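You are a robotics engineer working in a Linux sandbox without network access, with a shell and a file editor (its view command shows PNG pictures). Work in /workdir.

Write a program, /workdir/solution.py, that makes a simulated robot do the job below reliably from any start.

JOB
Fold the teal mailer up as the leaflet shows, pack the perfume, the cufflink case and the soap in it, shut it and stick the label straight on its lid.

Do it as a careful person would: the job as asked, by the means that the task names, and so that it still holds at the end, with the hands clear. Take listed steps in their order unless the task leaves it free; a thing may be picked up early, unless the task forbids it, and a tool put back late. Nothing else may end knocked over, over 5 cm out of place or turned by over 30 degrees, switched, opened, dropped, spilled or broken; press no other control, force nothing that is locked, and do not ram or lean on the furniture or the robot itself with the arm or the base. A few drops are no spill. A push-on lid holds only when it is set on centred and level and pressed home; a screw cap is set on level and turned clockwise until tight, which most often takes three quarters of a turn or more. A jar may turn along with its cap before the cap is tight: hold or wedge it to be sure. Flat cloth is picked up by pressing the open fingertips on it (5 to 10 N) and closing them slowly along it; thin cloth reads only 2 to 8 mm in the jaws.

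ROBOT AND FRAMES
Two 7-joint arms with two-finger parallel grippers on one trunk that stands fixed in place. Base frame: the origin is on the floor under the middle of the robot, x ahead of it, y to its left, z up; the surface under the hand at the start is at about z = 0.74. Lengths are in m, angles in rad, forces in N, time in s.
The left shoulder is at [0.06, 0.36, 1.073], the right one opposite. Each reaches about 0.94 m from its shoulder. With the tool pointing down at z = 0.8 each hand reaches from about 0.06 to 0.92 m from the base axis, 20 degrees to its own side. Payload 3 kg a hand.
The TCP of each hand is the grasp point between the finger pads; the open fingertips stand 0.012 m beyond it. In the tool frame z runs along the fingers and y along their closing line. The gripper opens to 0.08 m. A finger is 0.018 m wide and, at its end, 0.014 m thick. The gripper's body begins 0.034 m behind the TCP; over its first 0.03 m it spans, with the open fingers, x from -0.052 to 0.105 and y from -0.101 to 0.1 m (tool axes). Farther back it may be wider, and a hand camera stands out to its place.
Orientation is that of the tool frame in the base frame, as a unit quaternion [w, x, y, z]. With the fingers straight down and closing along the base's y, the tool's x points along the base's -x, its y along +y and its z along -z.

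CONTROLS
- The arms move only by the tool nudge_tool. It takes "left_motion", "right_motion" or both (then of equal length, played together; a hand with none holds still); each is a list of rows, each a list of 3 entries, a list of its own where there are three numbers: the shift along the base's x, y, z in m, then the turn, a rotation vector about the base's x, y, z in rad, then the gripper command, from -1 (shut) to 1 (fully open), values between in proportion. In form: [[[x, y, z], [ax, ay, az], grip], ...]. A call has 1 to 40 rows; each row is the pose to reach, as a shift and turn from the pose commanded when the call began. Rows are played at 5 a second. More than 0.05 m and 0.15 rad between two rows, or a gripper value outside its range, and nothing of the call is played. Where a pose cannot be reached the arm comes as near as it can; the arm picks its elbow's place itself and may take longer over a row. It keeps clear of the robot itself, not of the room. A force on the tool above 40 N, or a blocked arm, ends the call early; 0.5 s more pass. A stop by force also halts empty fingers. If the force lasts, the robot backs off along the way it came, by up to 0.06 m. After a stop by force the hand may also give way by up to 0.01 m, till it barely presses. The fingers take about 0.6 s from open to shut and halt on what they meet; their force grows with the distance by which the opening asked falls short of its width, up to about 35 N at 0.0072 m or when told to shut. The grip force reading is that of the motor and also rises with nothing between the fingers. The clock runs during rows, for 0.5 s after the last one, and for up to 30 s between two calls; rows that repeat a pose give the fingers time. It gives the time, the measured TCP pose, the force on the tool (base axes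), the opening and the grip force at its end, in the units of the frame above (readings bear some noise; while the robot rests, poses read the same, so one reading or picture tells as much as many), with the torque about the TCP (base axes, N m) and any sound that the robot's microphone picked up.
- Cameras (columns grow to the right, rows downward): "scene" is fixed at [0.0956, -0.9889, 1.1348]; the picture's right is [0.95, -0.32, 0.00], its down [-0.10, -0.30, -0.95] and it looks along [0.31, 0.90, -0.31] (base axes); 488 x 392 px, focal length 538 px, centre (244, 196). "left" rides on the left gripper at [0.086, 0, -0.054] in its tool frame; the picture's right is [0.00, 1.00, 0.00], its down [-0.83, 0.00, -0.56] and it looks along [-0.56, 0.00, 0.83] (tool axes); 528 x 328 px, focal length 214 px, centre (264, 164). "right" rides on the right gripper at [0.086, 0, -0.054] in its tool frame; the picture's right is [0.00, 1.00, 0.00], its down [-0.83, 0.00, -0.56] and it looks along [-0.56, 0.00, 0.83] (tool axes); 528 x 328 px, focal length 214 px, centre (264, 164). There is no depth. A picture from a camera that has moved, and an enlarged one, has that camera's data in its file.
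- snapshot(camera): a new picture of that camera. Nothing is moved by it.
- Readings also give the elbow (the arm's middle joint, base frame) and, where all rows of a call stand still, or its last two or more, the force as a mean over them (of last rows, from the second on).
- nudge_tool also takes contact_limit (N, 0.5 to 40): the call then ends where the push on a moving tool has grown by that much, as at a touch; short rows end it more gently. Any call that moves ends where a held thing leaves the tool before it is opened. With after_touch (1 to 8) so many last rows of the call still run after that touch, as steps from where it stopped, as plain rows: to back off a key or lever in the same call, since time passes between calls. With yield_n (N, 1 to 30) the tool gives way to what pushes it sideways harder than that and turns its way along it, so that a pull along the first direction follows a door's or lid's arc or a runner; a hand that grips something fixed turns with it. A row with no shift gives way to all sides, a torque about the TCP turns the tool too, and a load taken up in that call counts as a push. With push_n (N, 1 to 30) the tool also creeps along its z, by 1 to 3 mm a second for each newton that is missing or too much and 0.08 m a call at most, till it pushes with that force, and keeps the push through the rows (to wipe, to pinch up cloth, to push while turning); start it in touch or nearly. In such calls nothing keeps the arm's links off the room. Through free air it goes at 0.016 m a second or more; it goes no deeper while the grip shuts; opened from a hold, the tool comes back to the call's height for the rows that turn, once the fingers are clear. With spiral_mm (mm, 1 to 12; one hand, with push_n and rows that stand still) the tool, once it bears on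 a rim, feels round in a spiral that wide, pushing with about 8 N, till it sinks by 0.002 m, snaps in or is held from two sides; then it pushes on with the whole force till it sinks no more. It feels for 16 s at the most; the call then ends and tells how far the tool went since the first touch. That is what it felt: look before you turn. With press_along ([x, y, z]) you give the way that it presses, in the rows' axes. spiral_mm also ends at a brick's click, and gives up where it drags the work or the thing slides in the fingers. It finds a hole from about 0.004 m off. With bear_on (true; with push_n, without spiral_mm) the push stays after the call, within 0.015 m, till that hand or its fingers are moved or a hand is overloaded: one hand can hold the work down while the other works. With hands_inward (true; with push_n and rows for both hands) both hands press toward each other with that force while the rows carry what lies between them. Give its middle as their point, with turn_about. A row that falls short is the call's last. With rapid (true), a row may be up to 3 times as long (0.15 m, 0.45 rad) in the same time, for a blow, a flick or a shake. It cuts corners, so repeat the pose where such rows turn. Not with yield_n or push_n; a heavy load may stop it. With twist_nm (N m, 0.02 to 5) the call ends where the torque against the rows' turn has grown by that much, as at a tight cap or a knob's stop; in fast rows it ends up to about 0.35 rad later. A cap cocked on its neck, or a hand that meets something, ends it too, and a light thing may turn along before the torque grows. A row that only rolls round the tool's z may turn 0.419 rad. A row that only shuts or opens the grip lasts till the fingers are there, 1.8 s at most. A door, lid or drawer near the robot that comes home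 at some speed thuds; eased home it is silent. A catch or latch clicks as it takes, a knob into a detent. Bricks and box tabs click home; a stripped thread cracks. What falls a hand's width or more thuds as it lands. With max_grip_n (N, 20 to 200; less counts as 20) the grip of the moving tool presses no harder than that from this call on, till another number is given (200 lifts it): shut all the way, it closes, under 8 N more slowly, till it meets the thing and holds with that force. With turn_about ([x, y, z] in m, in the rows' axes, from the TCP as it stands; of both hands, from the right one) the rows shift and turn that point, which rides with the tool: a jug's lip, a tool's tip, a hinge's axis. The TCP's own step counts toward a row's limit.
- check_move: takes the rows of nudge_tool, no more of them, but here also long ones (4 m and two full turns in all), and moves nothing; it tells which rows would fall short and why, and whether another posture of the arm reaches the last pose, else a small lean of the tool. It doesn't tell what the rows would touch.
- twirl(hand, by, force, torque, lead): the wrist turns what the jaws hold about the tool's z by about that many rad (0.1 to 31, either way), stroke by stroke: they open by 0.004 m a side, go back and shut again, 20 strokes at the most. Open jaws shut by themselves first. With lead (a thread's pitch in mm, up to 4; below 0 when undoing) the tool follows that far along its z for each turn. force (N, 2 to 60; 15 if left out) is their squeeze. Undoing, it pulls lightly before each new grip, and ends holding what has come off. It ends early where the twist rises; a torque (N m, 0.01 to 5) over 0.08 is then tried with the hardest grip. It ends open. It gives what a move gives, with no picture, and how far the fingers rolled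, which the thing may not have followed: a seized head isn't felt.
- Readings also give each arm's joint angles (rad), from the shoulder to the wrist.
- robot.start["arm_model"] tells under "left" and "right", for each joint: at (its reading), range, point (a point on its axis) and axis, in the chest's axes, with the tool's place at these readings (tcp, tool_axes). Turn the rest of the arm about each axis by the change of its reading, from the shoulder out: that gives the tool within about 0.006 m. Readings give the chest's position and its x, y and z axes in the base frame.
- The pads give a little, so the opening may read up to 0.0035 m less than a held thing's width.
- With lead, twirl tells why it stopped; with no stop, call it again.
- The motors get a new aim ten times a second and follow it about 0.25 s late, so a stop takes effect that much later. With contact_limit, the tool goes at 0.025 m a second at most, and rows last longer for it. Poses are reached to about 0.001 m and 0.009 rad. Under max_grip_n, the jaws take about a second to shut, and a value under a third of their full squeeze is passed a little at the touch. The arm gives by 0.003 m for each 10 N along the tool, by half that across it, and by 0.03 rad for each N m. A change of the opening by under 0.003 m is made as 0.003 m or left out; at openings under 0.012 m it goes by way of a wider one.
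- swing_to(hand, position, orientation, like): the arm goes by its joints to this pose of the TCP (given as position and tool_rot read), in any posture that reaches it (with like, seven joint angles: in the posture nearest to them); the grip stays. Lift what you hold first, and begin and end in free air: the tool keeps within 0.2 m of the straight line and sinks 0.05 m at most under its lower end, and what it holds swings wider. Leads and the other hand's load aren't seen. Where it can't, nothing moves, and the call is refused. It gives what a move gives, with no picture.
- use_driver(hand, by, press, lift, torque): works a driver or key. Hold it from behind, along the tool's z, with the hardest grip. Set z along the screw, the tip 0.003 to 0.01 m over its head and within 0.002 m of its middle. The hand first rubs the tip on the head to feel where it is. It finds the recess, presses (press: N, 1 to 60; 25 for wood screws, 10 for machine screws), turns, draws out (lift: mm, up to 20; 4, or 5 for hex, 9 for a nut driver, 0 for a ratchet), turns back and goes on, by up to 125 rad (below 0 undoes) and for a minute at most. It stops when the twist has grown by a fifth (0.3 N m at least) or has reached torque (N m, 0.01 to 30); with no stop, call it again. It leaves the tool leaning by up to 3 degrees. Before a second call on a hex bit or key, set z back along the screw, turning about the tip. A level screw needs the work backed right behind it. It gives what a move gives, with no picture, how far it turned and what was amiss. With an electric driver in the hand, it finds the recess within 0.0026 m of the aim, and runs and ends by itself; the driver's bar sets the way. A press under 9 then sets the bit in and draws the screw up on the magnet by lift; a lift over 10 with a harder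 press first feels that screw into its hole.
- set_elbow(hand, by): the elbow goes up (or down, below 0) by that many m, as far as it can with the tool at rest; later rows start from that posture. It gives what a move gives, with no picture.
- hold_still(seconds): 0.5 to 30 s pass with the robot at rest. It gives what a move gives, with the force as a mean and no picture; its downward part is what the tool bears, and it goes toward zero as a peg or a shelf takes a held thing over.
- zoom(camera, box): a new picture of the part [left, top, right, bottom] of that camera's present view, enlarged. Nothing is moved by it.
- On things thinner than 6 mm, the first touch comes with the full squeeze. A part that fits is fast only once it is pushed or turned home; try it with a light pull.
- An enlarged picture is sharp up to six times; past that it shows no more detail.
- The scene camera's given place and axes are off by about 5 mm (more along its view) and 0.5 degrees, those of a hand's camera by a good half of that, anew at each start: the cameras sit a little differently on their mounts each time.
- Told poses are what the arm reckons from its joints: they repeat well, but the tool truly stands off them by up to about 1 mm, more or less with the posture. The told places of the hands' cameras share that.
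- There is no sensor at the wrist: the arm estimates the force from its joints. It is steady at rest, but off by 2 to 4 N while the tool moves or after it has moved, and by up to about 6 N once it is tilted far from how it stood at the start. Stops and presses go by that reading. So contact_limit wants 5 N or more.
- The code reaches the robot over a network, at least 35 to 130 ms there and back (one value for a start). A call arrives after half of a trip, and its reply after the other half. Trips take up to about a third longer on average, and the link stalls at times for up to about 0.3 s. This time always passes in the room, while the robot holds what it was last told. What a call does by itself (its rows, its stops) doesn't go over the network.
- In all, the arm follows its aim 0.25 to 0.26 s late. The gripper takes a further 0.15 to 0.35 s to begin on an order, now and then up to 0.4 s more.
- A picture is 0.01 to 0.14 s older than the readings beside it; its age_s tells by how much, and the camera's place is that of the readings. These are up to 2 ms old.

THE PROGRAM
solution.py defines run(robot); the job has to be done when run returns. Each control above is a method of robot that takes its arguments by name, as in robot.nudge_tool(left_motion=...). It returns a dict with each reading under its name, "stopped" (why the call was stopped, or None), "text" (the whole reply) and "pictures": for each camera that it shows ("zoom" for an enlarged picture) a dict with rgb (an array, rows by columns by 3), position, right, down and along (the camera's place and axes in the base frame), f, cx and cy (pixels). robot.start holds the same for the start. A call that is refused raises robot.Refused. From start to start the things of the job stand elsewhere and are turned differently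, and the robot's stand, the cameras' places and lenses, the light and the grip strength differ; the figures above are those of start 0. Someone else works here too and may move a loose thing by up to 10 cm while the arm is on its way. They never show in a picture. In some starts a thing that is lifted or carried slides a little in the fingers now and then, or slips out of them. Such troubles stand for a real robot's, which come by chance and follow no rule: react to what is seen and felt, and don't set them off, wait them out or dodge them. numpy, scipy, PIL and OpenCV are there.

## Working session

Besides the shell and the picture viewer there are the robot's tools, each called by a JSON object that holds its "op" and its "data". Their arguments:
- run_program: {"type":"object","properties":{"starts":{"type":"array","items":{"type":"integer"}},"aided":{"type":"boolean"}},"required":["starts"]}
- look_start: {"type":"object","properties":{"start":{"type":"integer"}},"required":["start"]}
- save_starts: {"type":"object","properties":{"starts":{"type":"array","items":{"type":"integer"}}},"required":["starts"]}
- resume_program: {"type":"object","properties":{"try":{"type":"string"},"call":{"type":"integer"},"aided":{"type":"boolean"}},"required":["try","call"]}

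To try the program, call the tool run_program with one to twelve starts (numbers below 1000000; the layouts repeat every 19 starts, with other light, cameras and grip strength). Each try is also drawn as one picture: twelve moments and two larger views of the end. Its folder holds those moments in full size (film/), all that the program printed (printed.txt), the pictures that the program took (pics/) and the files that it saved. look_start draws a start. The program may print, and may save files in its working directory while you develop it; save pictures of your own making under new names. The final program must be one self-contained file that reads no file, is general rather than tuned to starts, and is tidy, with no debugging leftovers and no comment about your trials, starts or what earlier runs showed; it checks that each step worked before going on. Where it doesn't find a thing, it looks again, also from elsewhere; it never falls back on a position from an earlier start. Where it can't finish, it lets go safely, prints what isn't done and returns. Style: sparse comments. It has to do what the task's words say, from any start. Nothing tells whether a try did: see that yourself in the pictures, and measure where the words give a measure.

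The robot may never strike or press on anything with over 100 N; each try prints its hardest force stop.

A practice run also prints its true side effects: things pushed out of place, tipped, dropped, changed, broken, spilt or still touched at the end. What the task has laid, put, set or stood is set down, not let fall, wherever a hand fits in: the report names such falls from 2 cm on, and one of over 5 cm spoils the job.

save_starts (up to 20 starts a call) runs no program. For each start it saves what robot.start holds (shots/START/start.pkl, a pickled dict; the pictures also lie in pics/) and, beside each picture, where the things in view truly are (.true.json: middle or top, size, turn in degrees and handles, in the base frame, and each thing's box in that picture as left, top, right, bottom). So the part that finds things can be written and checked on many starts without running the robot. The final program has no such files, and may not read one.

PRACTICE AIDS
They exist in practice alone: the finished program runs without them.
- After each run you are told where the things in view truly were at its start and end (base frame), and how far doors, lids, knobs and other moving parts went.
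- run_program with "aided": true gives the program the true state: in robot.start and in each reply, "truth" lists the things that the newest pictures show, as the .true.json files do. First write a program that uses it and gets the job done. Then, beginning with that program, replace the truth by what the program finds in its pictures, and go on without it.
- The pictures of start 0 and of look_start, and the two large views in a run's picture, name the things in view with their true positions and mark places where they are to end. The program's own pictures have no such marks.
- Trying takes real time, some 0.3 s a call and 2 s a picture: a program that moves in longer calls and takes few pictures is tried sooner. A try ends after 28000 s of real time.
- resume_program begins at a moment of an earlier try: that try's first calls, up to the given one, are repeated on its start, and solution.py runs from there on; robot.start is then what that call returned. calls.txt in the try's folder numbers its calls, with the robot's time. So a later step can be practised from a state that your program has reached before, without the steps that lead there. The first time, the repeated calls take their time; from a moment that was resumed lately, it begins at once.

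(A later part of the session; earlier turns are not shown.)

```bash
cd /workdir && cat src/g_job.py
```

```text
class Good(Block):
    """One of the things to pack, with its place in the mailer and how far off its middle it is gripped."""

    def __init__(self, name, tint, size, berth, offset=0):
        super().__init__(name, tint, size)
        self.berth, self.offset = berth, offset
        self.cams, self.packing_cams = range(0, 360, 90 if size[0] < 60 else 180), (-90 - berth[2], 90 - berth[2])

    def width(self, cam):
        return self.size[1 - round(cam / 90) % 2]

    def grip(self, state, cam, tips=None):
        z = self.size[2] - 12 if tips is None else tips
        return place(state).pose((0, 0, z), down(cam, 0.8 * self.offset, cam), self.width(cam) + 18, (-self.offset, 0, 0))


class Job:
    def __init__(self, robot):
        self.robot, self.arms, self.cameras = robot, Arms(robot), {h: Camera() for h in HANDS}
        self.mailer, self.label = Mailer(), Block("label", "white", (56, 84, 0), 75)
        self.goods = [Good("perfume", "pink", (80, 30, 22), (-36, 3, 90), 6),
                      Good("cufflink case", "black", (50, 40, 20), (23, 22, 0), 12),
                      Good("soap", "yellow", (52, 36, 18), (23, -24, 0))]
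        self.room, self.stages, self.swath, self.pictures = None, {}, None, []
        self.pinching, self.carrying = None, False

    # Seeing

    def picture(self, hand):
        hulls = [P for h in HANDS for P in hand_hulls(self.arms.measured(h))[4 * (h == hand):]]
        return Picture(self.robot.snapshot(camera=hand)["pictures"][hand], self.cameras[hand], hulls)

    def views(self, poses):
        self.arms.visit(poses)
        return [self.picture(h) for h in poses]

    def lookout(self, hand, ahead=460, aside=240, cam=-90, lean=10):
        return place((0, 0, -90), SIDE[hand]).pose((aside, ahead, 340), down(cam, lean, 90), 80)

    def find(self, block, pictures, allowed=True):
        view = overhead(pictures, block.tint, block.foot + 0.6 * block.size[2])
        state, match = search(view, ringed([rectangle(*block.size[:2])], 12), range(-180, 0, 6), allowed)
        if match < 0.38:
            return False
        state, share = max((fit(block, state + (0, 0, turn), pictures) for turn in (0, 45, 90, -45)), key=lambda f: f[1])
        if share > 0.4:
            block.state = np.r_[state[:2], wrap(state[2] + 90, 180) - 90]
        return share > 0.4

    def reachable(self, hand):
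        """The part of the table on which a hand's things can be: the goods at the left, the label at the right."""
        if hand == "right":
            return around(self.arms.chain[hand].point[0], 700) & (GRID_Y < -170)
        return around(self.arms.chain[hand].point[0], 780) & (self.room.inside(grid(0)) > 0)

    def survey(self):
        outline = ringed([p[3] for p in self.mailer.panels.values()], 25)
        for ahead, aside in ((460, 240), (380, 290), (520, 200), (440, 260)):
            for camera in self.cameras.values():
                camera.mount = np.zeros(6)
            wide = self.views({h: self.lookout(h, ahead, aside) for h in HANDS})
            across = self.views({h: self.lookout(h, ahead + 20, aside, 0, 0) for h in HANDS})
            self.mailer.state[:3], match = search(overhead(across, "teal", CARD), outline, range(-180, 180, 4))
            if match < 0.4:
                continue
            near = self.views({h: ready(self.stand(), h) for h in HANDS})
            if calibrate(self.mailer, wide + across + near) < 0.65:
                continue
            *lines, match = table_lines(wide + across)
            if match > 0.25 and self.find(self.label, wide[1:], self.reachable("right")):
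                self.room = Room(*lines, self.label)
                if all([self.find(good, [wide[0], across[0]], self.reachable("left")) for good in self.goods]):
                    return
        raise Trouble("the mailer, the goods and the label were not all found")

    def stand(self):
        """Where the mailer's frame would be if the blank were turned about its middle to face the robot."""
        return Frame(self.mailer.frame().world((0, 50, 0)) - (50, 0, 0), -90)

    def look(self, **expected):
        """Measures the mailer with the free hands' cameras; expected gives the panels that have just been folded."""
        m, free = self.mailer, [h for h in HANDS if h != self.pinching]
        before, sweeps = m.state[3:].copy(), [(name, range(angle, -1, -15)) for name, angle in expected.items()]
        for name, angle in expected.items():
            m[name] = angle
        for higher in (0, 0, 90, 0):
            stand = self.stand()
            pictures = self.views({h: ready(stand, h).up(higher) for h in free})
            for hand in free if m["front"] > 20 else ():
                pictures += self.views({hand: peek(stand, hand, m["lid"] > 60).up(higher)})
                self.arms.visit({hand: ready(stand, hand).up(higher)})
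            guesses = [m.state] + [np.r_[m.state[:3], before]] * bool(expected)
            state = max((settle(m, guess, pictures, sweeps) for guess in guesses), key=lambda s: overlap(m, s, pictures)[0])
            state = recheck(m, fit(m, state, pictures, m.loose(state), (6, 4))[0], pictures, expected)
            state, share = fit(m, state, pictures, m.loose(state), (4, 2.5))
            score, area = overlap(m, state, pictures)
            if share > 0.5 and score > 0.25 * area:
                m.state = state
                m["lid"] = min(m["lid"], 90)
                if not higher and np.linalg.norm(self.stand().o - stand.o) < 45:
                    self.pictures = pictures
                    return
        raise Trouble("the mailer cannot be made out")

    def sight(self, block, hand="left"):
        """Measures a thing from close above; looks round for it if it is not where it was."""
        def seen_from(q, allowed):
            q = self.arms.uncramped(hand, q)
            while hand_gap(q, self.mailer.blocks()) < 15:
                q = q.shifted((0, -20 * SIDE[hand], 0))
            with suppress(Cramped):
                self.skirt(hand, self.arms.aloft(hand, q))
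            return self.find(block, self.views({hand: q}), allowed & self.reachable(hand))

        for ahead, aside in ((460, 240), (380, 330), (520, 120), (420, 40), (460, 240), (380, 330)):
            was, cam = block.state, min((0, 90, 180, 270), key=lambda c: abs(wrap(block.state[2] + c - 175)))
            if not seen_from(place(was).pose((10 * cosd(cam), 10 * sind(cam), 115 + block.foot), down(cam), 80), around(was, 130)):
                seen_from(self.lookout(hand, ahead, aside), True)
            elif np.linalg.norm((block.state - was)[:2]) < 25:
                return
        raise Trouble(f"the {block.name} cannot be found")

    def skirt(self, hand, goal, **options):
        """Takes a hand to a pose, swinging out to its own side as far as it takes to clear the mailer."""
        ends, out = (self.arms.aim[hand], goal), np.array((0, -SIDE[hand], 0))
        for lane in min(q.p @ out for q in ends) + np.arange(0, 250, 25):
            way = [q.shifted(out * max(0, lane - q.p @ out)) for q in ends]
            if all(hand_gap(q, self.mailer.blocks()) > 12 for q in route(hand, *way)):
                break
        self.arms.go({hand: way + [goal]}, **options)

    # Making room

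    def plan(self):
        def body(angles):
            m = Mailer()
            m.state[2] = -90
            for name in m.panels:
                m[name] = angles.get(name, angles.get(name.split()[-1], 0))
            return m.rim(m.state)[0]

        def side(s):
            return [(lambda arms, F: pinch_wall(arms, F, F), s), (fold_ears, s), (curl_side, s),
                    (lambda arms, F: lock_side(arms, F, s < 0), s)]

        def labelling(arms, F):
            show_label(arms, label_place(F))
            lay_label(arms, label_place(F))

        walls, box = {"front": 90, "back": 90}, {"front": 90, "back": 90, "ear": 90, "outer": 90, "top": 90, "inner": 90}
        half = walls | {"left " + name: 90 for name in ("front ear", "back ear", "outer", "top", "inner")}
        finish = [(fold_wing, 1), (fold_wing, -1), (shut_lid, -1), (labelling, 1)]
        near, edge = self.mailer.state, self.room.front
        for name, steps, angles, *limits in (
                ("lift", [(lift_back, -1)], {}, edge + 25, 475, (420, 0)),
                ("front", [(fold_front, -1)], {"back": 40}, max(edge + 130, 380), 640, (470, 0)),
                ("back", [(fold_back, -1)], {"back": 35, "front": 85}, edge + 50, 535, (470, 0)),
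                ("left", side(-1), walls | {"back": 62}, edge + 70, 640, (520, 0)),
                ("right", side(1), half, edge + 70, 640, (520, 20)),
                ("finish", finish, box, edge + 70, 600, (500, 0)),
                ("aside", side(-1)[:1], box, edge + 70, 600, (500, -130))):
            self.stages[name] = Stage(self.room, steps, body(angles), *limits)
            near = self.stages[name].choose(near)

    def needed(self):
        """Points that the mailer and the hands will sweep low over the table."""
        slide, state = Slide(self.room, self.mailer, self.stages["lift"].spot, []), self.mailer.state.copy()
        P = [s.cloud + (*s.spot[:2], 0) for s in self.stages.values()]
        P.append(place(self.stages["finish"].spot).world(np.mgrid[-200:200:14, -110:110:14, :1].reshape(3, -1).T))
        for _ in range(8):
            if not self.stages["lift"].suits(state):
                way = slide.stroke(state)[-1] - state[:3]
                for _ in range(5):
                    state[:3] += np.r_[way[:2], wrap(way[2])] / 5
                    P.append(self.mailer.rim(state)[0])
        P = underside(np.vstack(P))
        return P[P[:, 2] < TABLE + 45]

    def others(self, good):
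        return [g for g in self.goods if g is not good and not g.foot] + self.mailer.blocks()

    def best_grip(self, good, cams):
        """The azimuth at which a good is best gripped, and the room that the hand then has."""
        rooms = [self.room.gap(filled(hand_hulls(good.grip(good.state, cam))), self.others(good)).min() for cam in cams]
        return max(zip(cams, rooms), key=lambda c: min(c[1], 12) - 4 * (wrap(good.state[2] + c[0] - 165) / 100) ** 4)

    def in_way(self, good):
        cramped = np.linalg.norm((good.state - self.arms.chain["left"].point[0])[:2]) < 330
        return cramped or good.gap(self.swath).min() < 22 or self.best_grip(good, good.packing_cams)[1] < 8

    def parking_place(self, good):
        shoulder, others, yaw = self.arms.chain["left"].point[0, :2], self.others(good), good.berth[2] - 90
        hands = [P for cam in (90, 180) if (cam - yaw) % 360 in good.cams for P in hand_hulls(good.grip((0, 0, yaw), cam - yaw))]
        cloud = np.vstack([underside(filled(hands)), good.rim((0, 0, yaw))[0]])

        def cost(state):
            return (crowding(good.gap(self.swath, state).min(), 45) + 3 * crowding(self.room.inside(good.rim(state)[0]).min(), 30)
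                    + 3 * crowding(self.room.gap(cloud + (*state[:2], 0), others).min(), 28)
                    + 0.2 * np.linalg.norm((state - good.state)[:2]) + crowding(np.linalg.norm(state[:2] - shoulder), 360) / 4)

        return min((np.array((x, y, yaw)) for x in np.arange(self.room.front + 45, 730, 20)
                    for y in np.arange(self.room.left - 42, 140, -20)), key=cost)

    def clear_space(self):
        """Sets aside the goods that lie where the mailer or the hands have to go."""
        self.swath = self.needed()
        for _ in range(3):
            for good in sorted(self.goods, key=lambda g: -g.state[1]):
                if self.in_way(good):
                    self.retry(f"the {good.name} is in the way", lambda: self.park(good))
            before, pictures = [g.state for g in self.goods], self.views({"left": self.lookout("left")})
            for good in self.goods:
                self.find(good, pictures, self.reachable("left") & around(good.state, 130))
            if all(np.linalg.norm((g.state - was)[:2]) < 15 for g, was in zip(self.goods, before)):
                return

    def slide(self, name):
        stage, slide = self.stages[name], None
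        for stroke in range(14):
            if stage.suits(self.mailer.state, 90 + 15 * stroke):
                return
            slide = slide or Slide(self.room, self.mailer, stage.spot, self.goods)
            *lines, self.mailer.state[:3] = slide.stroke(self.mailer.state)
            try:
                shove(self.arms, *lines)
            except Stopped:
                self.withdraw()
            self.look()
        raise Trouble("the blank does not slide into place")

    def pinch(self, side, name):
        """Has the holding hand take the front wall and tow the mailer to a stage's spot."""
        F, stage = self.mailer.frame(side), self.stages[name]
        if not stage.suits(self.mailer.state, 20):
            self.mailer.state[:3] = stage.spot
        pinch_wall(self.arms, F, self.mailer.frame(side))
        self.pinching = roles(F)[1]
        self.mailer["front"] = 90
        self.look()
        grip = wall_grip(self.mailer.frame(side))
        if np.linalg.norm((grip.p - self.arms.aim[self.pinching].p)[:2]) > 12:
            raise Stopped("the front wall is not between the fingers")

    # Trying

    def withdraw(self):
        """Both hands let go and draw back."""
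        if self.carrying and self.arms.measured("left").w > 12:
            with suppress(Stopped):
                self.arms.move({"left": self.arms.aim["left"].up(TABLE + 20 - self.arms.aim["left"].p[2])}, 5, contact_limit=8)
        self.pinching, self.carrying = None, False
        for hand in HANDS * 2:
            q = self.arms.aim[hand].jaws(min(80, self.arms.measured(hand).w + 24))
            if q.p[2] < TABLE + 190 or q.w < 80:
                back = q.shifted(-65 * q.R[:, 2])
                with suppress(Stopped):
                    self.arms.move({hand: [q, q, back, back.up(max(10, TABLE + 200 - back.p[2])).jaws(80)]}, 15, max_grip_n=200)

    def retry(self, failure, attempt, tries=4):
        for _ in range(tries):
            try:
                if attempt():
                    return
            except Stopped:
                self.withdraw()
                self.look()
        raise Trouble(failure)

    def fold(self, step, side, stage, angles, held=False):
        """Plays a step until the pictures show its panels folded; angles gives the usual and the least for each."""
        m = self.mailer

        def attempt():
            if held and not self.pinching:
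                self.pinch(side, stage)
            elif not held:
                self.bring(stage)
            try:
                step(self.arms, m.frame(side))
                if self.pinching and self.arms.aim[self.pinching].p[2] > TABLE + 80:
                    self.pinching = None
            except Stopped:
                self.withdraw()
            self.look(**{name: usual for name, (usual, _) in angles.items()})
            return all(m[name] >= least for name, (_, least) in angles.items() if least)

        self.retry(f"the mailer's {next(iter(angles))} would not fold", attempt)

    def bring(self, name, leeway=150):
        stage = self.stages[name]
        if self.mailer["front"] < 60:
            self.slide(name)
        elif not stage.suits(self.mailer.state, leeway, 2) and self.mailer["lid"] < 20:
            self.tow(name)

    def tow(self, name):
        self.pinch(-1, name)
        free_wall(self.arms, self.mailer.frame(-1))
        self.pinching = None
        self.look()

    # The job

    def fold_up(self):
        self.survey()
        self.plan()
        self.clear_space()
        self.look()
        self.fold(self.lift, -1, "lift", {"back": (43, 33), "left wing": (22, 0)})
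        self.fold(fold_front, -1, "front", {"front": (85, 75)})
        self.fold(fold_back, -1, "back", {"back": (78, 62)})
        for hand, side in SIDE.items():
            self.fold(fold_ears, side, hand, {hand + " back ear": (73, 55), hand + " front ear": (73, 55)}, held=True)
            self.fold(curl_side, side, hand, {hand + " outer": (44, 27), hand + " inner": (28, 0)}, held=True)
            self.lock(hand, side)

    def lift(self, arms, F):
        lift_back(arms, F, self.mailer["left wing"] > 16 or self.mailer["back"] > 10)

    def lock(self, hand, side):
        self.fold(lambda arms, F: lock_side(arms, F, side < 0), side, hand,
                  {hand + " outer": (90, 81), hand + " top": (79, 0), hand + " inner": (101, 0), "back": (89, 80)}, held=True)
        self.mailer.lock(hand)

    def pick(self, good, cams, bound_for):
        """Picks a good off the table, and gives the azimuth of the grip."""
        cam = self.best_grip(good, cams)[0]
        grip, was = good.grip(good.state, cam), good.state
        self.arms.visit({"right": ready(self.stand(), "right").shifted((0, -80, 0))})
        self.skirt("left", grip.up(42))
        self.arms.prepare("left", [grip, Pose((*bound_for[:2], TABLE + 50), grip.R)])
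        if not self.find(good, [self.picture("left")], around(was, 20)) or np.abs(wrap(good.state - was, 180)).max() > 6:
            raise Stopped(f"the {good.name} has moved")
        self.arms.move({"left": grip}, 5, contact_limit=8)
        self.arms.move({"left": grip.jaws(0)}, max_grip_n=25)
        self.carrying = True
        self.check_grip(good, cam)
        self.arms.move({"left": grip.jaws(0).up(28)}, 15, carrying=True)
        return cam

    def check_grip(self, good, cam):
        if abs(self.arms.measured("left").w - good.width(cam) + 1) > 5:
            raise Stopped(f"the {good.name} is not between the fingers")

    def set_down(self, q, opening):
        with suppress(Stopped):
            self.arms.move({"left": [q.jaws(0).up(z) for z in (6, 3, 1, 0)]}, 5, contact_limit=8)
        self.arms.move({"left": [q.jaws(opening)] * 2 + [q.jaws(opening).up(z) for z in (8, 25, 50, 85)]}, max_grip_n=200)
        self.carrying = False

    def park(self, good):
        self.sight(good)
        state = self.parking_place(good)
        if self.in_way(good) and np.linalg.norm((good.state - state)[:2]) > 15:
            cam = self.pick(good, good.cams, state)
            state[2] = wrap(state[2] + cam - 150, 180) + 150 - cam
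            goal = good.grip(state, cam).up(0.5)
            self.skirt("left", goal.jaws(0).up(28), step=25, carrying=True)
            self.check_grip(good, cam)
            self.set_down(goal, good.width(cam) + 12)
            good.state = state
            self.sight(good)
        return not self.in_way(good) or np.linalg.norm((good.state - state)[:2]) <= 15

    def stow(self, good):
        self.bring("finish", 40 if good is self.goods[0] else 150)
        self.sight(good)
        if self.best_grip(good, good.packing_cams)[1] < 4:
            self.skirt("left", ready(self.stand(), "left"))
            self.tow("aside")
            self.park(good)
        cam = self.pick(good, good.packing_cams, self.mailer.state)
        m, F, (x, y, yaw) = self.mailer, self.mailer.frame(), good.berth
        goal = good.grip(np.r_[F.world((x, y, 0))[:2], F.yaw + yaw], -90 - yaw, 21 + 0.15 * good.offset).jaws(0)
        beside, over = goal.shifted(F.R @ (-215 - x, -32, 0)), goal.shifted(F.R @ (0, -28, 0))
        self.skirt("left", beside.up(16), step=25, carrying=True)
        state, share = fit(m, m.state, [self.picture("right")])
        if share < 0.45 or np.abs(state - m.state).max() > 6:
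            raise Stopped("the mailer has moved")
        self.arms.go({"left": [beside.up(62), over.up(62), goal.up(62)]}, step=25, carrying=True)
        self.check_grip(good, cam)
        self.set_down(goal, good.width(cam) + 5)
        self.arms.move({"left": [over.up(100).jaws(80), beside.up(110).jaws(80)]})

    def packed(self, good):
        """Whether the last look showed enough of a good's colour inside the mailer."""
        return max(contents(p, self.mailer.frame(), good.tint) for p in self.pictures[-2:]) > 0.35 * good.size[0] * good.size[1]

    def pack(self):
        def attempt():
            if not self.packed(good):
                self.stow(good)
                self.look()
            return self.packed(good)

        for good in self.goods:
            self.retry(f"the {good.name} could not be packed", attempt, 7)
            good.foot = CARD

    def shut(self):
        for hand in HANDS[::-1]:
            self.fold(fold_wing, SIDE[hand], "finish", {hand + " wing": (91, 75)})
        self.fold(shut_lid, -1, "finish", {"lid": (90, 85), "tuck": (90, 0)})

    def straighten(self, D):
        """Measures the label in the fingers, and turns the hand until its long edge lies level and along the lid's side."""
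        held, q = HeldLabel(self.label), self.arms.aim["right"]
        state = np.r_[D.world((0, 0, 0))[:2], D.yaw, 98, -10, -25]
        for _ in range(4):
            state, share = fit(held, state, [self.picture("left")], range(6), (16, 8, 4, 2.5))
            if share < 0.6:
                raise Stopped("the label is not between the fingers")
            turn = Rot.align_vectors([D.R[:, 1]], [held.axes(state)[:, 1]])[0]
            middle = q.p + turn.apply(place(state).world((0, 0, state[3])) - q.p)
            shift = D.R @ np.clip((-2, 0, 0) - D.local(middle), (-5, -12, 0), (12, 12, 0))
            q = Pose(q.p + shift, turn.as_matrix() @ q.R)
            self.arms.move({"right": q}, 6)
            if np.degrees(turn.magnitude()) < 2.5:
                return
            state = np.r_[(middle + shift)[:2], D.yaw, middle[2] - TABLE, 0, state[5]]

    def apply_label(self):
        self.sight(self.label, "right")
        take_label(self.arms, self.label.frame())
        D = label_place(self.mailer.frame())
        show_label(self.arms, D)
        self.straighten(D)
        lay_label(self.arms, D)

    def stuck(self):
        """The label as the last look showed it on the lid, if it did."""
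        label = Block("label", "white", self.label.size, 63)
        return label if self.find(label, self.pictures[:2], around(self.mailer.state, 70)) else None

    def stick(self):
        def attempt():
            if not self.stuck():
                self.apply_label()
            press_label(self.arms, label_place(self.mailer.frame()))
            self.look()
            return self.stuck() and self.mailer["lid"] > 86

        self.retry("the label is not on the shut lid", attempt)
        skew = wrap(self.stuck().state[2] - self.mailer.state[2], 180)
        if abs(skew) > 5:
            raise Trouble(f"the label sits {abs(skew):.0f} degrees askew")


def label_place(F):
    return Frame(F.world((30, 2, 0)), F.yaw)


def run(robot):
    job = Job(robot)
    parts = {"fold the mailer": job.fold_up, "pack it": job.pack, "shut it": job.shut, "label it": job.stick}
    for i, part in enumerate(parts.values()):
        try:
            part()
        except Trouble as trouble:
            job.withdraw()
            print(f"Not done: {', '.join(list(parts)[i:])} ({trouble}).")
            return
```

```bash
cd /workdir && cat src/c_see.py
```

```text
class Camera:
    def __init__(self):
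        self.mount, self.wood = np.zeros(6), None


class Picture:
    """A hand camera's picture, its colours balanced on the table's wood."""

    def __init__(self, raw, camera, hulls):
        self.camera, self.f, self.centre = camera, raw["f"], np.array([raw["cx"], raw["cy"]]) - 0.5
        self.told = np.array(raw["position"]) * 1000, np.array([raw["right"], raw["down"], raw["along"]]).T
        rgb = cv2.GaussianBlur(raw["rgb"].astype(np.float32), (0, 0), 0.7) + 1
        if camera.wood is None:
            hue, saturation, _ = cv2.split(cv2.cvtColor(rgb / 256, cv2.COLOR_RGB2HSV))
            camera.wood = np.median(rgb[(hue > 10) & (hue < 70) & (saturation > 0.2)], axis=0)
        self.rgb, self.tints = rgb / camera.wood, {}
        self.bright = self.rgb.mean(2)
        hidden = np.ones(rgb.shape[:2], np.uint8)
        hidden[1:-1, 1:-1] = 0
        for P in hulls:
            P = P[(P - self.position) @ self.axes[:, 2] > 5]
            if len(P) > 2:
                cv2.fillConvexPoly(hidden, cv2.convexHull(self.project(P).astype(np.int32)), 1)
        self.clear = 1 - cv2.dilate(hidden, np.ones((9, 9), np.uint8)).astype(np.float32)
        card = cv2.morphologyEx(self.tint("teal"), cv2.MORPH_CLOSE, np.ones((5, 5), np.uint8))
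        self.teal = self.clear * np.clip(7 * card - 3.1, -1, 1)

    @property
    def position(self):
        return self.told[0] + self.told[1] @ self.camera.mount[:3]

    @property
    def axes(self):
        return self.told[1] @ Rot.from_rotvec(np.radians(self.camera.mount[3:])).as_matrix()

    def project(self, P):
        c = (P - self.position) @ self.axes
        return c[..., :2] / np.maximum(c[..., 2:], 1) * self.f + self.centre

    def tint(self, name):
        """A map that is near 1 on the named colour and near 0 on wood."""
        if name not in self.tints:
            (R, G, B), bright = cv2.split(self.rgb), self.bright
            near = cv2.GaussianBlur(bright, (0, 0), 3) + 0.03
            if name == "black":
                hue = np.max([2.3 * R - 1.3 * B, 1.2 * bright - 0.6, 0.1 * bright, 3 * self.tint("teal") - 1.7], 0)
                hue = cv2.morphologyEx(hue, cv2.MORPH_OPEN, np.ones((9, 9), np.uint8))
                value = 1.1 - 1.1 * hue / cv2.blur(cv2.morphologyEx(hue, cv2.MORPH_CLOSE, np.ones((101, 101), np.uint8)), (15, 15))
                value *= np.clip(6.2 - 10 * ndimage.maximum_filter(cv2.blur(self.tint("teal"), (5, 5)), 9), 0, 1)
            elif name == "white":
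                value = cv2.morphologyEx(np.minimum(2.5 * (B - R), R), cv2.MORPH_CLOSE, np.ones((9, 9), np.uint8))
                value /= cv2.GaussianBlur(cv2.dilate(np.maximum(0.85 * value, 0.7 * R), np.ones((41, 41), np.uint8)), (0, 0), 8)
            elif name == "grey":
                value = np.log(B / R)
            else:
                value = {"teal": (G + B) / 2 - R, "pink": 3.7 * (R - G) + 1.5 * (B - G), "yellow": 0.9 * (R + G) - 1.8 * B}[name] / near
            self.tints[name] = value
        return self.tints[name]

    def edges(self, thing, state, reach):
        """Looks across the thing's outline for the step in its colour: point numbers, pixels, normals, offsets, steps."""
        P, out = thing.rim(state)
        i = np.flatnonzero(thing.shown(state, self) & (sample(self.clear, self.project(P)) > 0.99))
        u = self.project(P[i])
        along = self.project(P[i] + thing.tangents(state)[i]) - u
        normal = unit(along[:, ::-1] * (1, -1))
        normal *= np.sign(((self.project(P[i] + out[i]) - u) * normal).sum(1))[:, None]
        offsets = np.arange(-reach - 1.5, reach + 1.6, 0.5)
        contrast = np.log(sample(self.bright, u + 3 * normal) / sample(self.bright, u - 4 * normal))
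        bleed = thing.bleed * (np.clip(contrast, -0.3, 1.4) - 0.2)
        line = u[:, None] + normal[:, None] * (offsets - bleed[:, None])[..., None]
        profile = sample(self.tint(thing.tint), line)
        step = (profile[:, :-6] - profile[:, 6:]) * sample(self.clear, line)[:, 3:-3]
        best = step.max(1, initial=0)
        peak = offsets[3:-3][(step * (1 - 0.3 * np.abs(offsets[3:-3]) / reach)).argmax(1)]
        weight = np.maximum(step - 0.65 * best[:, None], 1e-9) * (np.abs(offsets[3:-3] - peak[:, None]) < 2.1)
        return i, u, normal, weight @ offsets[3:-3] / weight.sum(1), best


def sample(image, u):
    return ndimage.map_coordinates(image, [u[..., 1], u[..., 0]], order=1, mode="nearest")


def misfit(thing, state, pictures, edges):
    P = thing.rim(state)[0]
    return np.concatenate([(((p.project(P[i]) - u) * normal).sum(1) - offset)[step > 0.25]
                           for p, (i, u, normal, offset, step) in zip(pictures, edges)])


def fit(thing, state, pictures, free=(0, 1, 2), reaches=(10, 5, 2.5)):
    """Fits the free numbers of the state to the pictures; also gives the share of the outline that was found."""
    state, free = np.array(state, float), list(free)
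    guess, firmness = state[free], np.where(np.array(free) < 3, 0.01, 0.1)
    for reach in reaches:
        edges = [p.edges(thing, state, reach) for p in pictures]

        def errors(v):
            state[free] = guess + v
            return np.r_[misfit(thing, state, pictures, edges), firmness * v]

        left = errors(least_squares(errors, state[free] - guess, loss="cauchy", f_scale=reach / 2.2, max_nfev=12).x)
    expected = sum(len(e[0]) for e in edges)
    return state, (np.abs(left[:-len(free)]) < 1.5).sum() / max(expected, 20)


def calibrate(mailer, pictures):
    """Finds how the cameras sit on their mounts from several views of the flat blank."""
    cameras = list({id(p.camera): p.camera for p in pictures}.values())
    v, start = np.zeros(3 + 6 * len(cameras)), mailer.state[:3].copy()
    for reach in (10, 5, 2.5):
        edges = [p.edges(mailer, mailer.state, reach) for p in pictures]

        def errors(v):
            mailer.state[:3] = start + v[:3]
            for camera, mount in zip(cameras, v[3:].reshape(-1, 6)):
                camera.mount = mount.copy()
            return np.r_[misfit(mailer, mailer.state, pictures, edges), (v[3:].reshape(-1, 2, 3) / [[10], [1]]).ravel()]

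        v = least_squares(errors, v, loss="cauchy", f_scale=reach / 4, max_nfev=15).x
        left = errors(v)
    return (np.abs(left) < 1.5).sum() / max(sum(len(e[0]) for e in edges), 20)


def grid(z):
    x, y = np.meshgrid(GRID_X, GRID_Y, indexing="ij")
    return np.stack([x, y, np.full(x.shape, TABLE + z)], -1)


def around(p, radius):
    return np.hypot(GRID_X[:, None] - p[0], GRID_Y - p[1]) < radius


def overhead(pictures, tint, z):
    """The plane z from above: 1 where it has the tint, -1 where not, 0 where unseen."""
    total, seen = 0, 1e-6
    for p in pictures:
        u = p.project(grid(z))
        clear = sample(p.clear, u)
        total, seen = total + clear * np.clip(4 * sample(p.tint(tint), u) - 2.2, -1, 1), seen + clear
    return (total / seen).astype(np.float32)


def search(view, patches, yaws, allowed=True):
    """Where a pattern of (outline, value) patches fits the overhead view best: x, y, yaw and the match, 1 at most."""
    half = int(max(np.linalg.norm(o, axis=1).max() for o, _ in patches) / CELL) + 2
    view, best = np.pad(view, half), (0, 0, 0, -1)
    for yaw in yaws:
        pattern = np.zeros((2 * half + 1, 2 * half + 1), np.float32)
        for outline, value in patches:
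            corners = (np.array(outline) @ rot("z", yaw)[:2, :2].T / CELL + half)[:, ::-1]
            cv2.fillPoly(pattern, [np.round(corners * 16).astype(np.int32)], value, shift=4)
        match = np.where(allowed, cv2.matchTemplate(view, pattern, cv2.TM_CCORR) / np.abs(pattern).sum(), -1)
        i, j = np.unravel_index(match.argmax(), match.shape)
        if match[i, j] > best[3]:
            best = GRID_X[i], GRID_Y[j], yaw, match[i, j]
    return np.array(best[:3], float), best[3]


def ringed(outlines, width):
    ring = width * np.array([(cosd(a), sind(a)) for a in range(0, 360, 45)])
    hulls = [cv2.convexHull((np.array(o)[:, None] + ring).reshape(-1, 2).astype(np.float32))[:, 0] for o in outlines]
    return [(h, -1) for h in hulls] + [(o, 1) for o in outlines]


def table_lines(pictures):
    """The table's front and left edges, and the foot of the leaflet: straight lines where the wood ends."""
    total, seen = 0, 1e-6
    for p in pictures:
        u = p.project(grid(0))
        grey = sample(p.tint("grey"), u)
        usable = ndimage.binary_erosion((sample(p.clear, u) > 0.99) & (sample(p.tint("teal"), u) < 0.55), np.ones((5, 5)))
        total = total + usable * np.clip([5 * (np.roll(grey, -2, a) - np.roll(grey, 2, a)) for a in (0, 1)], -1, 1)
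        seen = seen + usable
    ahead, aside = (total / seen).astype(np.float32)
    front = ndimage.uniform_filter1d(-ahead[:, np.abs(GRID_Y) < 450].mean(1), 3) * (GRID_X < 500)
    i = np.flatnonzero((front == ndimage.maximum_filter1d(front, 5)) & (front >= 0.4 * front.max()))[-1]
    left = ndimage.uniform_filter1d(aside[i:i + 100].mean(0), 3) * (GRID_Y > 380)
    foot, match = search(ahead, [(rectangle(500, 8), -0.5), (rectangle(420, 8), 1)], range(-114, -65, 2),
                         (np.abs(GRID_X[:, None] - GRID_X[i] - 450) < 130) & (GRID_Y > -150))
    return GRID_X[i], GRID_Y[left.argmax()], foot, min(front[i], left.max(), match)


def contents(picture, F, tint):
    """The area inside the open mailer that a good of that tint covers."""
    u = picture.project(F.world(np.mgrid[-76:77:2, -52:53:2, 22:23].T[0]))
    teal, pink, yellow = (sample(picture.tint(name), u) for name in ("teal", "pink", "yellow"))
    kind = np.where(np.maximum(pink, yellow) < 0.3, "black", np.where(pink > yellow, "pink", "yellow"))
    return 4 * ndimage.binary_opening((teal < 0.42) & (kind == tint), np.ones((8, 8))).sum()


def overlap(mailer, state, pictures):
    """How well the mailer's silhouette covers the teal: the sum of +1 on teal and -1 off it, and its area."""
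    score, area = 0, 1
    corners = mailer.corners(state)
    for p in pictures:
        mask = np.zeros(p.clear.shape, np.uint8)
        for P in corners:
            cv2.fillConvexPoly(mask, np.round(16 * p.project(P)).astype(np.int32), 1, shift=4)
        n = cv2.countNonZero(mask)
        score, area = score + n * cv2.mean(p.teal, mask)[0], area + n * cv2.mean(p.clear, mask)[0]
    return score, area


def settle(mailer, state, pictures, sweeps=()):
    """Moves the silhouette onto the teal; sweeps lists (panel, angles) that are tried throughout."""
    def best(i, values):
        trials = [np.r_[state[:i], v, state[i + 1:]] for v in values]
        return max(trials, key=lambda s: overlap(mailer, s, pictures)[0] - 1.5 * abs(s[i] - state[i]))

    for step in (24, 10, 4):
        for _ in range(6):
            before = state
            for i in range(3):
                state = best(i, state[i] + np.array((0, -step, step)) / (1 + (i == 2)))
            if (state == before).all():
                break
        for name, angles in sweeps if step < 24 else ():
            state = best(mailer.index[name], [state[mailer.index[name]], *angles])
    return state


def recheck(mailer, state, pictures, names):
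    """Tries every angle for those of the named panels whose edges are not where the state has them."""
    def backing(s, panel):
        return sum(np.where((step > 0.25) & (np.abs(offset) < 2), 1, -1)[mailer.owner[i] + 3 == panel].sum()
                   for i, _, _, offset, step in (p.edges(mailer, s, 2.5) for p in pictures))

    for k in (mailer.index[name] for name in names if not name.endswith(("top", "inner", "tuck"))):
        if backing(state, k) < 0:
            best = max((np.r_[state[:k], a, state[k + 1:]] for a in range(-20, 100, 5)), key=lambda s: backing(s, k))
            state = best if backing(best, k) > 5 else state
    return state
```

```bash
cd /workdir && cat src/e_steps.py
```

```text
def roles(F):
    """The hand that works at the frame's +x, and the one that holds."""
    return HANDS[::-F.side]


def ready(F, hand):
    """Clear of the mailer, with all of it in the camera's view."""
    return F.facing(SIDE[hand]).pose((170, -40, 200), down(-25, 5, -25), 80)


def peek(F, hand, shut):
    """A second view: from the front for the walls that the first shows edge-on, or from low down for the lid."""
    if shut:
        return F.facing(SIDE[hand]).pose((160, -30, 115), down(-10, 35, -10), 80)
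    return F.facing(SIDE[hand]).pose((85, -65, 205), down(-80), 80)


def landing(q, depth):
    return [q.up(z) for z in (28, 12, 4, 1.5, 0, -3, -6) if z > -depth] + [q.up(-depth)]


def shove(arms, a, b, spread):
    """Both hands press on the blank and slide it; the line between them goes from a to b (x, y, yaw)."""
    arms.go({h: shove_pose(h, a, spread).up(70) for h in HANDS})
    for hand in HANDS:
        arms.unwind(hand, 0.3)
        arms.prepare(hand, [shove_pose(hand, line, spread) for line in (a, b)], alone=False)
    arms.move({h: landing(shove_pose(h, a, spread), 2) for h in HANDS})
    sunk = {h: arms.measured(h).p[2] - shove_pose(h, a, spread).p[2] - 2 for h in HANDS}
    n = int((np.hypot(*(b - a)[:2]) + spread * np.radians(abs(b - a)[2])) / 8) + 3
    way = np.cumsum([0] + [min(4, i + 1, 2 * (n - i)) for i in range(n)])
    arms.move({h: [shove_pose(h, a + (b - a) * t, spread).up(sunk[h]) for t in way / way[-1]] for h in HANDS})
    arms.move({h: [arms.aim[h].up(6), arms.aim[h].up(80)] for h in HANDS})


def shove_pose(hand, line, spread):
    F = Frame(place(line, SIDE[hand]).world((spread, 0, 0)), -90, SIDE[hand])
    return F.pose((0, 0, 2.5), down(0, 12, 90), 0, (0, -13.5, 0))


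def feel_edge(arms, hand, at, edge):
    """Sets a finger on the table outside a flap and slides it up to the edge; gives that and the table's height."""
    arms.move({hand: landing(at(edge + 9, 0), 1.5)})
    floor = arms.measured(hand).p[2] - at(0, 0).p[2] + 0.5
    arms.move({hand: [at(edge + d, floor) for d in (9, 9, 4.5, 1, -1, -2.5, -4)]})
    return reached(arms, hand, at), floor


def reached(arms, hand, at):
    return (arms.measured(hand).p - at(0, 0).p) @ (at(1, 0).p - at(0, 0).p)


def pry(at, hinge, edge, floor, top, easing=0.02):
    """The finger's flat side bears on the flap's edge and carries it up by friction."""
    radius = lambda a: edge - hinge - 3.6 + easing * a
    return [at(hinge + radius(a) * cosd(a), floor + radius(a) * sind(a))
            for a in (0, 3, 8, 15, 24, 34, 46, 58, 70, 80, 90, 96) if a <= top]


def behind_wall(F, rows):
    return [F.pose((x, 59 + r * cosd(a) + 14 * sind(a), r * sind(a) - 14 * cosd(a)), down(180 + toward, lean, toward))
            for a, r, x, lean, toward in rows]


# Wall angle, distance from its crease, x, lean and the lean's azimuth.
BACK_SWING = ((45, 108, 83, 78, 0), (60, 100, 83, 78, 3), (75, 90, 82, 75, 14), (90, 78, 80, 70, 28), (105, 67, 76, 63, 40),
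              (120, 56, 70, 50, 45), (132, 52, 64, 40, 45), (143, 50, 62, 35, 45), (151, 50, 60, 31, 45), (158, 50, 58, 28, 45))


def lift_back(arms, F, raised=False):
    """Pries up a wing of the lid unless it is raised, gets under it and gives the back wall its first fold."""
    work, hold = roles(F)
    at = lambda x, z: F.pose((x, 190, z), down(-90), 0, (0, 13.6, 0))
    weight = F.pose((-70, -30, CARD), down(-90), 80)
    wedge = [F.pose(p, down(cam, lean)) for *p, cam, lean in (
        (150, 190, 35, -100, 5), (150, 180, 10, 180, 42), (126, 175, 7, 180, 42), (112, 205, 10, 180, 48),
        (98, 170, 14, 180, 54), (90, 205, 17, 180, 58), (84, 180, 21, 180, 61))]
    swing = behind_wall(F, ((21, 120, 83, 67, 0), (30, 115, 83, 74, 0)) + BACK_SWING[:5])
    swing = [q.shifted(F.R @ (-max(i, 9 * raised), 0, 0)) for i, q in enumerate(swing)]
    arms.go({work: at(140 + 85 * raised, 70), hold: weight.up(60)})
    arms.unwind(hold)
    arms.prepare(work, [at(140, 0)] + wedge + swing)
    arms.move({hold: landing(weight, 8)})
    if raised:
        arms.move({work: [q.shifted(F.R @ (x, 0, 0)) for q, x in zip(wedge, (85, 25))]})
    else:
        arms.move({work: pry(at, 80, *feel_edge(arms, work, at, 131.3), 58) + wedge[:2]})
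    arms.move({work: wedge[2:]}, 10)
    arms.move({work: swing}, 15)
    arms.move({work: swing[-2:1:-1] + behind_wall(F, [(35, 110, 160, 60, 0)])}, 25)
    arms.move({work: arms.aim[work].shifted(F.R @ (15, 0, 90)), hold: [weight, weight.up(40)]})


def fold_front(arms, F):
    """Pries the front wall up twice, gets under it and folds it well past upright."""
    work, hold = roles(F)
    at = lambda r, z, x=22, lean=0: F.pose((x, -r, z), down(0, lean), 0, (0, -13.6, 0))
    over = lambda a: at(crease + 47 * cosd(a), 47 * sind(a) + 2, 72, 25)
    weight, crease = F.pose((-92, 31, CARD), down(110), 80), 59
    arms.go({work: at(128, 70), hold: [weight.shifted(F.R @ (-40, -60, 170)), weight.up(50)]})
    arms.unwind(hold, 0.12)
    arms.prepare(work, [at(128, 0), over(90), over(154), ready(F, work)])
    arms.move({hold: landing(weight, 8)})
    edge, floor = feel_edge(arms, work, at, 119.5)
    arms.move({work: pry(at, 59, edge + 0.2, floor, 34, -0.11)})
    arms.move({work: [at(120, 22), at(126, 10), at(126, 3)] + [at(edge + d, floor) for d in (5, 0, -1.5, -3, -4.5)]})
    crease = reached(arms, work, at) - 58.5
    arms.move({work: [at(crease + 59 * cosd(a) - inward, 59 * sind(a) - 8)
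                      for a, inward in ((12, 4), (18, 4), (26, 4), (36, 3), (48, 2), (58, 0))]})
    arms.move({work: [at(112, 36), at(124, 22, 45), at(124, 12, 72), at(121, 8, 72)]})
    arms.move({work: [at(crease + 59 * cosd(a), 59 * sind(a) - 11, 72, max(0, a - 40) / 2) for a in (22, 35, 48, 62, 76, 90)]
               + [over(a) for a in (104, 118, 130, 140, 148)] + [over(154)] * 28}, 12)
    arms.move({work: [over(a) for a in (140, 120, 100, 85)] + [at(crease + 14, 50, 72, 18), at(80, 85, 72, 6), at(80, 125, 80)]}, 20)
    arms.move({hold: [weight, weight.up(50), weight.shifted(F.R @ (-40, -60, 170))]})


def fold_back(arms, F):
    """Folds the back wall well past upright, so that it stays up."""
    work, hold = roles(F)
    weight = F.pose((-203, 0, CARD), down(180), 76)
    swing = behind_wall(F, ((35, 110, 170, 66, 0), (33, 110, 95, 74, 0)) + BACK_SWING)
    arms.go({hold: weight.up(60), work: F.pose((230, 60, 130), down(180, 40))})
    arms.unwind(hold)
    arms.prepare(work, swing)
    arms.move({hold: landing(weight, 8), work: swing[0]})
    arms.move({work: swing[1:] + swing[-1:] * 25}, 15)
    arms.move({work: swing[-2:4:-1] + behind_wall(F, ((72, 80, 110, 68, 20), (70, 90, 190, 60, 10)))}, 25)
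    arms.move({hold: [weight, weight.up(80)], work: F.pose((230, 40, 150), down(180, 40))})


def wall_grip(F):
    return F.pose((-52, -59, 42), down(180, 36, 180))


def pinch_wall(arms, F, to):
    """Takes the front wall between the fingers, tows the mailer to another frame and holds it down there."""
    hold, grip = roles(F)[1], wall_grip(F)
    arms.go({hold: grip.jaws(36).up(70)})
    arms.unwind(hold, 0.2)
    arms.move({hold: [grip.jaws(36).up(z) for z in (35, 18, 0, 0)] + [grip] * 5})
    arms.move({hold: [wall_grip(to).up(z) for z in (0, 0, -1.5, -3)], roles(F)[0]: ready(to, roles(F)[0])}, 18)


def free_wall(arms, F):
    hold = roles(F)[1]
    grip = arms.aim[hold].up(3)
    arms.move({hold: [grip, grip.jaws(36), grip.jaws(36).shifted(F.R @ (-20, -5, 40)), grip.jaws(36).shifted(F.R @ (-30, -5, 75))]})


def fold_ears(arms, F):
    """A corner of the shut fingers swings each ear half in; then the open ones push both well past square."""
    work = roles(F)[0]
    for end in (1, -1):
        swing = [F.pose((88 + 43 * cosd(a), 2 + end * (60 - 43 * sind(a)), 34), down(0, 43), 0, (-8, 13.6 * end, 0))
                 for a in (-48, -24, 0, 20, 40, 60, 80)]
        arms.go({work: swing[0].shifted(F.R @ (28, 0, 65))})
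        arms.prepare(work, swing)
        arms.move({work: [swing[0].shifted(F.R @ (13, 0, 30)), swing[0]]})
        arms.move({work: swing[1:] + swing[-1:] * 3}, 12)
        arms.move({work: [swing[4], swing[4].shifted(F.R @ (32, 0, 45))]}, 20)
    at = lambda x, w, z=25: F.pose((x, 2, z), down(180, 60), w)
    arms.go({work: at(160, 80, 75)})
    arms.prepare(work, [at(64, 44)])
    arms.move({work: [at(140, 80), at(112, 80), at(92, 46)] + [at(64, 44)] * 9 + [at(92, 44)]}, 12)
    arms.move({work: [at(135, 44), at(170, 44, 85)]})


def inner_point(a, b, r, off=1.5):
    """A point of the inner wall, with the outer wall raised by a and the inner one by b."""
    top = a + max(0.14 * (b - a), 0.75 * (b - a) - 55)
    return (90.7 + 61.3 * cosd(a) + 6.5 * cosd(top) + r * cosd(b) + off * sind(b), -2,
            1.5 + 61.3 * sind(a) + 6.5 * sind(top) + r * sind(b) - off * cosd(b))


def curl_side(arms, F):
    """Pries the inner wall up, pinches it and folds the outer wall by it."""
    work = roles(F)[0]
    at = lambda x, z: F.pose((x, -2, z), down(-90), 0, (0, 13.6, 0))
    grip = lambda a, b, r, w: F.pose(inner_point(a, b, r, 0), down(-90, 90 - b), w)
    lift = ([grip(0, 54, 85, 48), grip(0, 54, 60, 48), grip(0, 58, 40, 40), grip(0, 58, 40, 20), grip(0, 58, 32, 20)]
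            + [grip(a, 58 + 0.46 * a, 32, 0) for a in (0, 8, 20, 32, 44, 56, 68, 80, 88, 93) + (96,) * 9]
            + [grip(60, 88, 32, 0), grip(60, 88, 32, 40), grip(55, 90, 80, 54)])
    arms.go({work: at(226, 70)})
    arms.prepare(work, [at(226, 0)] + lift)
    arms.move({work: pry(at, 155, *feel_edge(arms, work, at, 217.5), 96) + [at(170, 64), at(200, 70)]})
    arms.move({work: lift}, 15)


def astride(F, z, w, lean=0):
    return F.pose((87.5, -2, z + 9), down(-90, lean, 180), w, (0, 0, -9))


def press_side(arms, F):
    """The jaws keep the two walls together while the palm presses the tabs into their slots."""
    work = roles(F)[0]
    arms.clicks = 0
    for w in (8.9, 9.8, 8.3):
        z = 16
        arms.move({work: [astride(F, 20, 13), astride(F, 18, 13)] + [astride(F, 18, w)] * 3 + [astride(F, z, w)]})
        for lean in (2, 4, 5, 5, 5, 5, 5, 5, 2, 0, 3, 6, 4):
            if arms.clicks < 2:
                z -= np.clip((33 - arms.force(work)[2]) / 3, 0, min(1.5, z - 4))
                arms.move({work: [astride(F, z, w, lean)] * 3})
        arms.move({work: astride(F, 19, w, 2)})
        if arms.clicks >= 2:
            break
    arms.move({work: [astride(F, 19, 24, 2), astride(F, 22, 30)] + [F.pose((62, -2, z), down(-90), 80) for z in (24, 40, 100)]}, 15)


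def lock_side(arms, F, back_is_loose):
    """Stands the outer wall up, rolls the inner wall over the ears and presses its tabs home."""
    work, hold = roles(F)
    outer = lambda a, lean, w=54: F.pose((90.7 + 53 * cosd(a) + 1.5 * sind(a), -2, 1.5 + 53 * sind(a) - 1.5 * cosd(a)),
                                         down(-90, lean), w, (0, -w / 2, 0))
    prop = lambda a, r=205: F.pose((-55, 60.5 + r * cosd(a), r * sind(a)), down(180, 36, 180), 0, (0, -13.6, 0))
    rise = [outer(34, 48), outer(46, 51), outer(60, 54), outer(74, 56), outer(88, 56), outer(88, 56, 40)]
    roll = []
    for b, r, lean in ((150, 13, 50), (172, 16, 37), (190, 20, 26), (210, 25, 14), (228, 30, 5), (243, 35, 0), (255, 40, 0),
                       (262, 42, 0)):
        w = (92.6 - inner_point(90, b, r)[0]) / cosd(lean)
        roll.append(F.pose(inner_point(90, b, r), down(-90, lean), w, (0, w / 2, 0)))
    arms.go({work: rise[0].shifted(F.R @ (85, 0, 70))})
    arms.prepare(work, rise + roll)
    arms.move({work: [rise[0].shifted(F.R @ d) for d in ((70, 0, 12), (45, 0, 1))]})
    arms.move({work: rise}, 12)
    arms.move({work: roll[:2]}, 8)
    if np.linalg.norm(arms.force(work)) > 20:
        raise Stopped("the side wall is jammed")
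    free_wall(arms, F)
    above = F.pose((-85, -60, 260), down(180, 36, 180))
    if back_is_loose:
        arms.move({hold: [above, prop(66, 295), prop(52)]}, 30)
        arms.move({hold: [prop(a) for a in (65, 75, 85, 92)]}, 15)
    arms.move({work: roll[2:] + [astride(F, 22, 13)]}, 6)
    press_side(arms, F)
    if back_is_loose:
        arms.move({hold: [prop(80), prop(80, 275), above], work: ready(F, work)})
    if arms.clicks < 2:
        arms.move({work: [arms.aim[work]] * 150})  # A wall whose tabs have not taken creeps open.


def fold_wing(arms, F):
    """One hand holds the lid by its tuck; the other folds a wing in and squeezes its crease."""
    work, hold = roles(F)
    grip = F.pose((18, 60, 208), down(180, 32, 180))
    at = lambda x, y, w=0: F.pose((x, y, 122), down(180, 85), w, (0, -w / 2, 0))
    swing = [at(124, 86)] + [at(79.5 + r * cosd(a) + 1.5 * sind(a), 60 - r * sind(a) + 1.5 * cosd(a) + 13.5 * (a < 100), w)
                             for a, r, w in ((0, 43, 0), (20, 44, 0), (40, 45, 0), (60, 46, 20), (78, 47, 40), (92, 47, 44),
                                             (108, 35, 44), (124, 36, 36), (140, 37, 27), (152, 37, 20), (160, 37, 15))]
    arms.go({hold: [F.pose((-150, 0, 270), down(180, 30, 180), 50), grip.jaws(50).up(60)], work: at(200, 40).up(40)})
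    arms.prepare(work, swing)
    arms.move({hold: [grip.jaws(50)] + [grip] * 4 + [grip.up(-2)], work: [at(164, 86)] * 5 + swing[:1]})
    arms.move({work: swing[1:8]}, 10)
    arms.move({work: swing[8:] + swing[-1:] * 15}, 6)
    arms.move({work: [at(44, 36, 40), at(60, 26, 50), at(130, 26, 50)]}, 20)
    arms.move({hold: [grip, grip.jaws(50), grip.jaws(50).up(60), F.pose((-150, 0, 270), down(180, 30, 180), 50)],
               work: [arms.aim[work]] * 2 + [at(200, 20, 50).up(40)]})


def shut_lid(arms, F):
    """Folds the tuck no further than it must, so that it wedges; one hand steers it in while the other backs the box."""
    work, hold = roles(F)
    roll = lambda a, w, x=60, dz=0: F.pose((x, 60 - 38 * sind(a), 177 + 38 * cosd(a) + dz), rot("x", a) @ down(180, 90), w)
    backing = lambda *p: F.pose(p, down(180, 68), 0, (0, -13.6, 0))
    on_lid = lambda a: F.pose((10, 59 - 108 * sind(a), 62.5 + 108 * cosd(a) + 1.5 * sind(a)), down(180))

    def on_tuck(a, tuck, lean):
        b = a + tuck
        return F.pose((10, 59 - 114.5 * sind(a) - 35 * sind(b) + 1.5 * cosd(b), 62.5 + 114.5 * cosd(a) + 35 * cosd(b) + 1.5 * sind(b)),
                      down(180, lean, -90), 0, (0, 13.5, 0))

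    fold = [roll(0, 50), roll(0, 0)] + [roll(a, 0, dz=-3) for a in range(0, 89, 11)]
    arms.go({hold: on_tuck(0, 88, 0).shifted(F.R @ (-70, 0, 90)), work: [roll(0, 50, 170), roll(0, 50, 125)]})
    arms.prepare(work, fold)
    arms.move({work: fold})
    arms.move({hold: [on_tuck(0, 88, 0).up(z) for z in (30, 8, 0)], work: roll(88, 0)})
    arms.move({work: [roll(88, 12, 60, 4), roll(88, 12, 110, 6), roll(60, 12, 150, 6),
                      backing(140, 70, 130), backing(110, 78, 70), backing(72, 78, 50)]})
    arms.move({work: backing(72, 63, 50)}, 6)
    arms.move({hold: [on_tuck(*row) for row in ((0, 90, 0), (12, 90, 3), (25, 90, 6), (38, 92, 9), (50, 96, 12))]}, 10)
    arms.move({hold: [on_tuck(a, tuck, 15) for a, tuck in ((56, 104), (60, 108), (64, 108), (70, 106))]}, 5)
    arms.move({hold: [arms.aim[hold].shifted(F.R @ d) for d in ((0, -14, 4), (0, -20, 60))] + [on_lid(55).shifted(F.R @ (0, -15, 5))]})
    arms.move({hold: [on_lid(a) for a in (66, 75, 84, 88, 89.5, 91)] + [on_lid(92)] * 20}, 5)
    arms.move({hold: arms.aim[hold].up(90), work: [backing(72, 78, 50), backing(150, 78, 120)]}, 15)


def label_grip(L, x, z, w=0, lean=73):
    """The label's free end between the fingers, which come from its right."""
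    return L.pose((x, -35, z), down(-90, lean), w)


def take_label(arms, L):
    arms.go({"right": label_grip(L, 60, 190, 34)})
    arms.prepare("right", [label_grip(L, 16, 89)])
    arms.move({"right": [label_grip(L, 50, 110, 34), label_grip(L, 47, 95, 34), label_grip(L, 45, 89, 34)]})
    arms.move({"right": [label_grip(L, 16, 89, w) for w in (34, 28, 22, 16, 12, 0, 0)]}, 8)
    arms.move({"right": label_grip(L, 16, 140)}, 6)
    arms.move({"right": label_grip(L, 16, 170)}, 15)


def show_label(arms, D):
    """Holds the label over the lid, right under the left camera."""
    arms.go({"right": [label_grip(D, 60, 170, 0, 65), label_grip(D, 16, 135, 0, 65)], "left": D.pose((-85, 0, 175), down(0, 36, 180), 80)})
    arms.move({"right": label_grip(D, 16, 112, 0, 65)}, 15)


def lay_label(arms, D):
    """The right hand sets the label's long edge on the lid and lets go once the left one pins it."""
    pin = lambda x, z, lean=26: D.pose((x, 22, 64 + z), down(180, lean, 180), 0, (8, 0, 0))
    held = arms.aim["right"]
    low = held.up(TABLE + 85 - held.p[2] - TIP * held.R[2, 2])
    arms.go({"left": [arms.aim["left"].shifted(D.R @ (-70, 0, 0)), pin(-160, 110), pin(-80, 60)]})
    arms.move({"right": low}, 5)
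    arms.move({"left": [pin(-20, z) for z in (35, 12, 5, 1, -1, -3, -3)]})
    arms.move({"right": [low.jaws(13).shifted(D.R @ (x, 0, z)) for x, z in ((0, 0), (0, 0), (32, 2), (110, 66))]}, 12)
    arms.move({"left": [pin(-20, -3, lean) for lean in (20, 14, 8, 3, 0)] + [pin(-20, 6, 0), pin(-20, 20, 0)]})


def press_label(arms, D):
    on = lambda x, y: D.pose((x, y, 64), down(180))
    arms.go({"left": on(-18, 0).up(30)})
    arms.move({"left": [on(x, y).up(z) for x in (-18, 0, 18) for y in (0, 27, -27) for z in (12, 4, 1, -1.5, -3.5, -5.5, -5.5, -5.5, 8)]})
    arms.move({"left": arms.aim["left"].up(60)})
```

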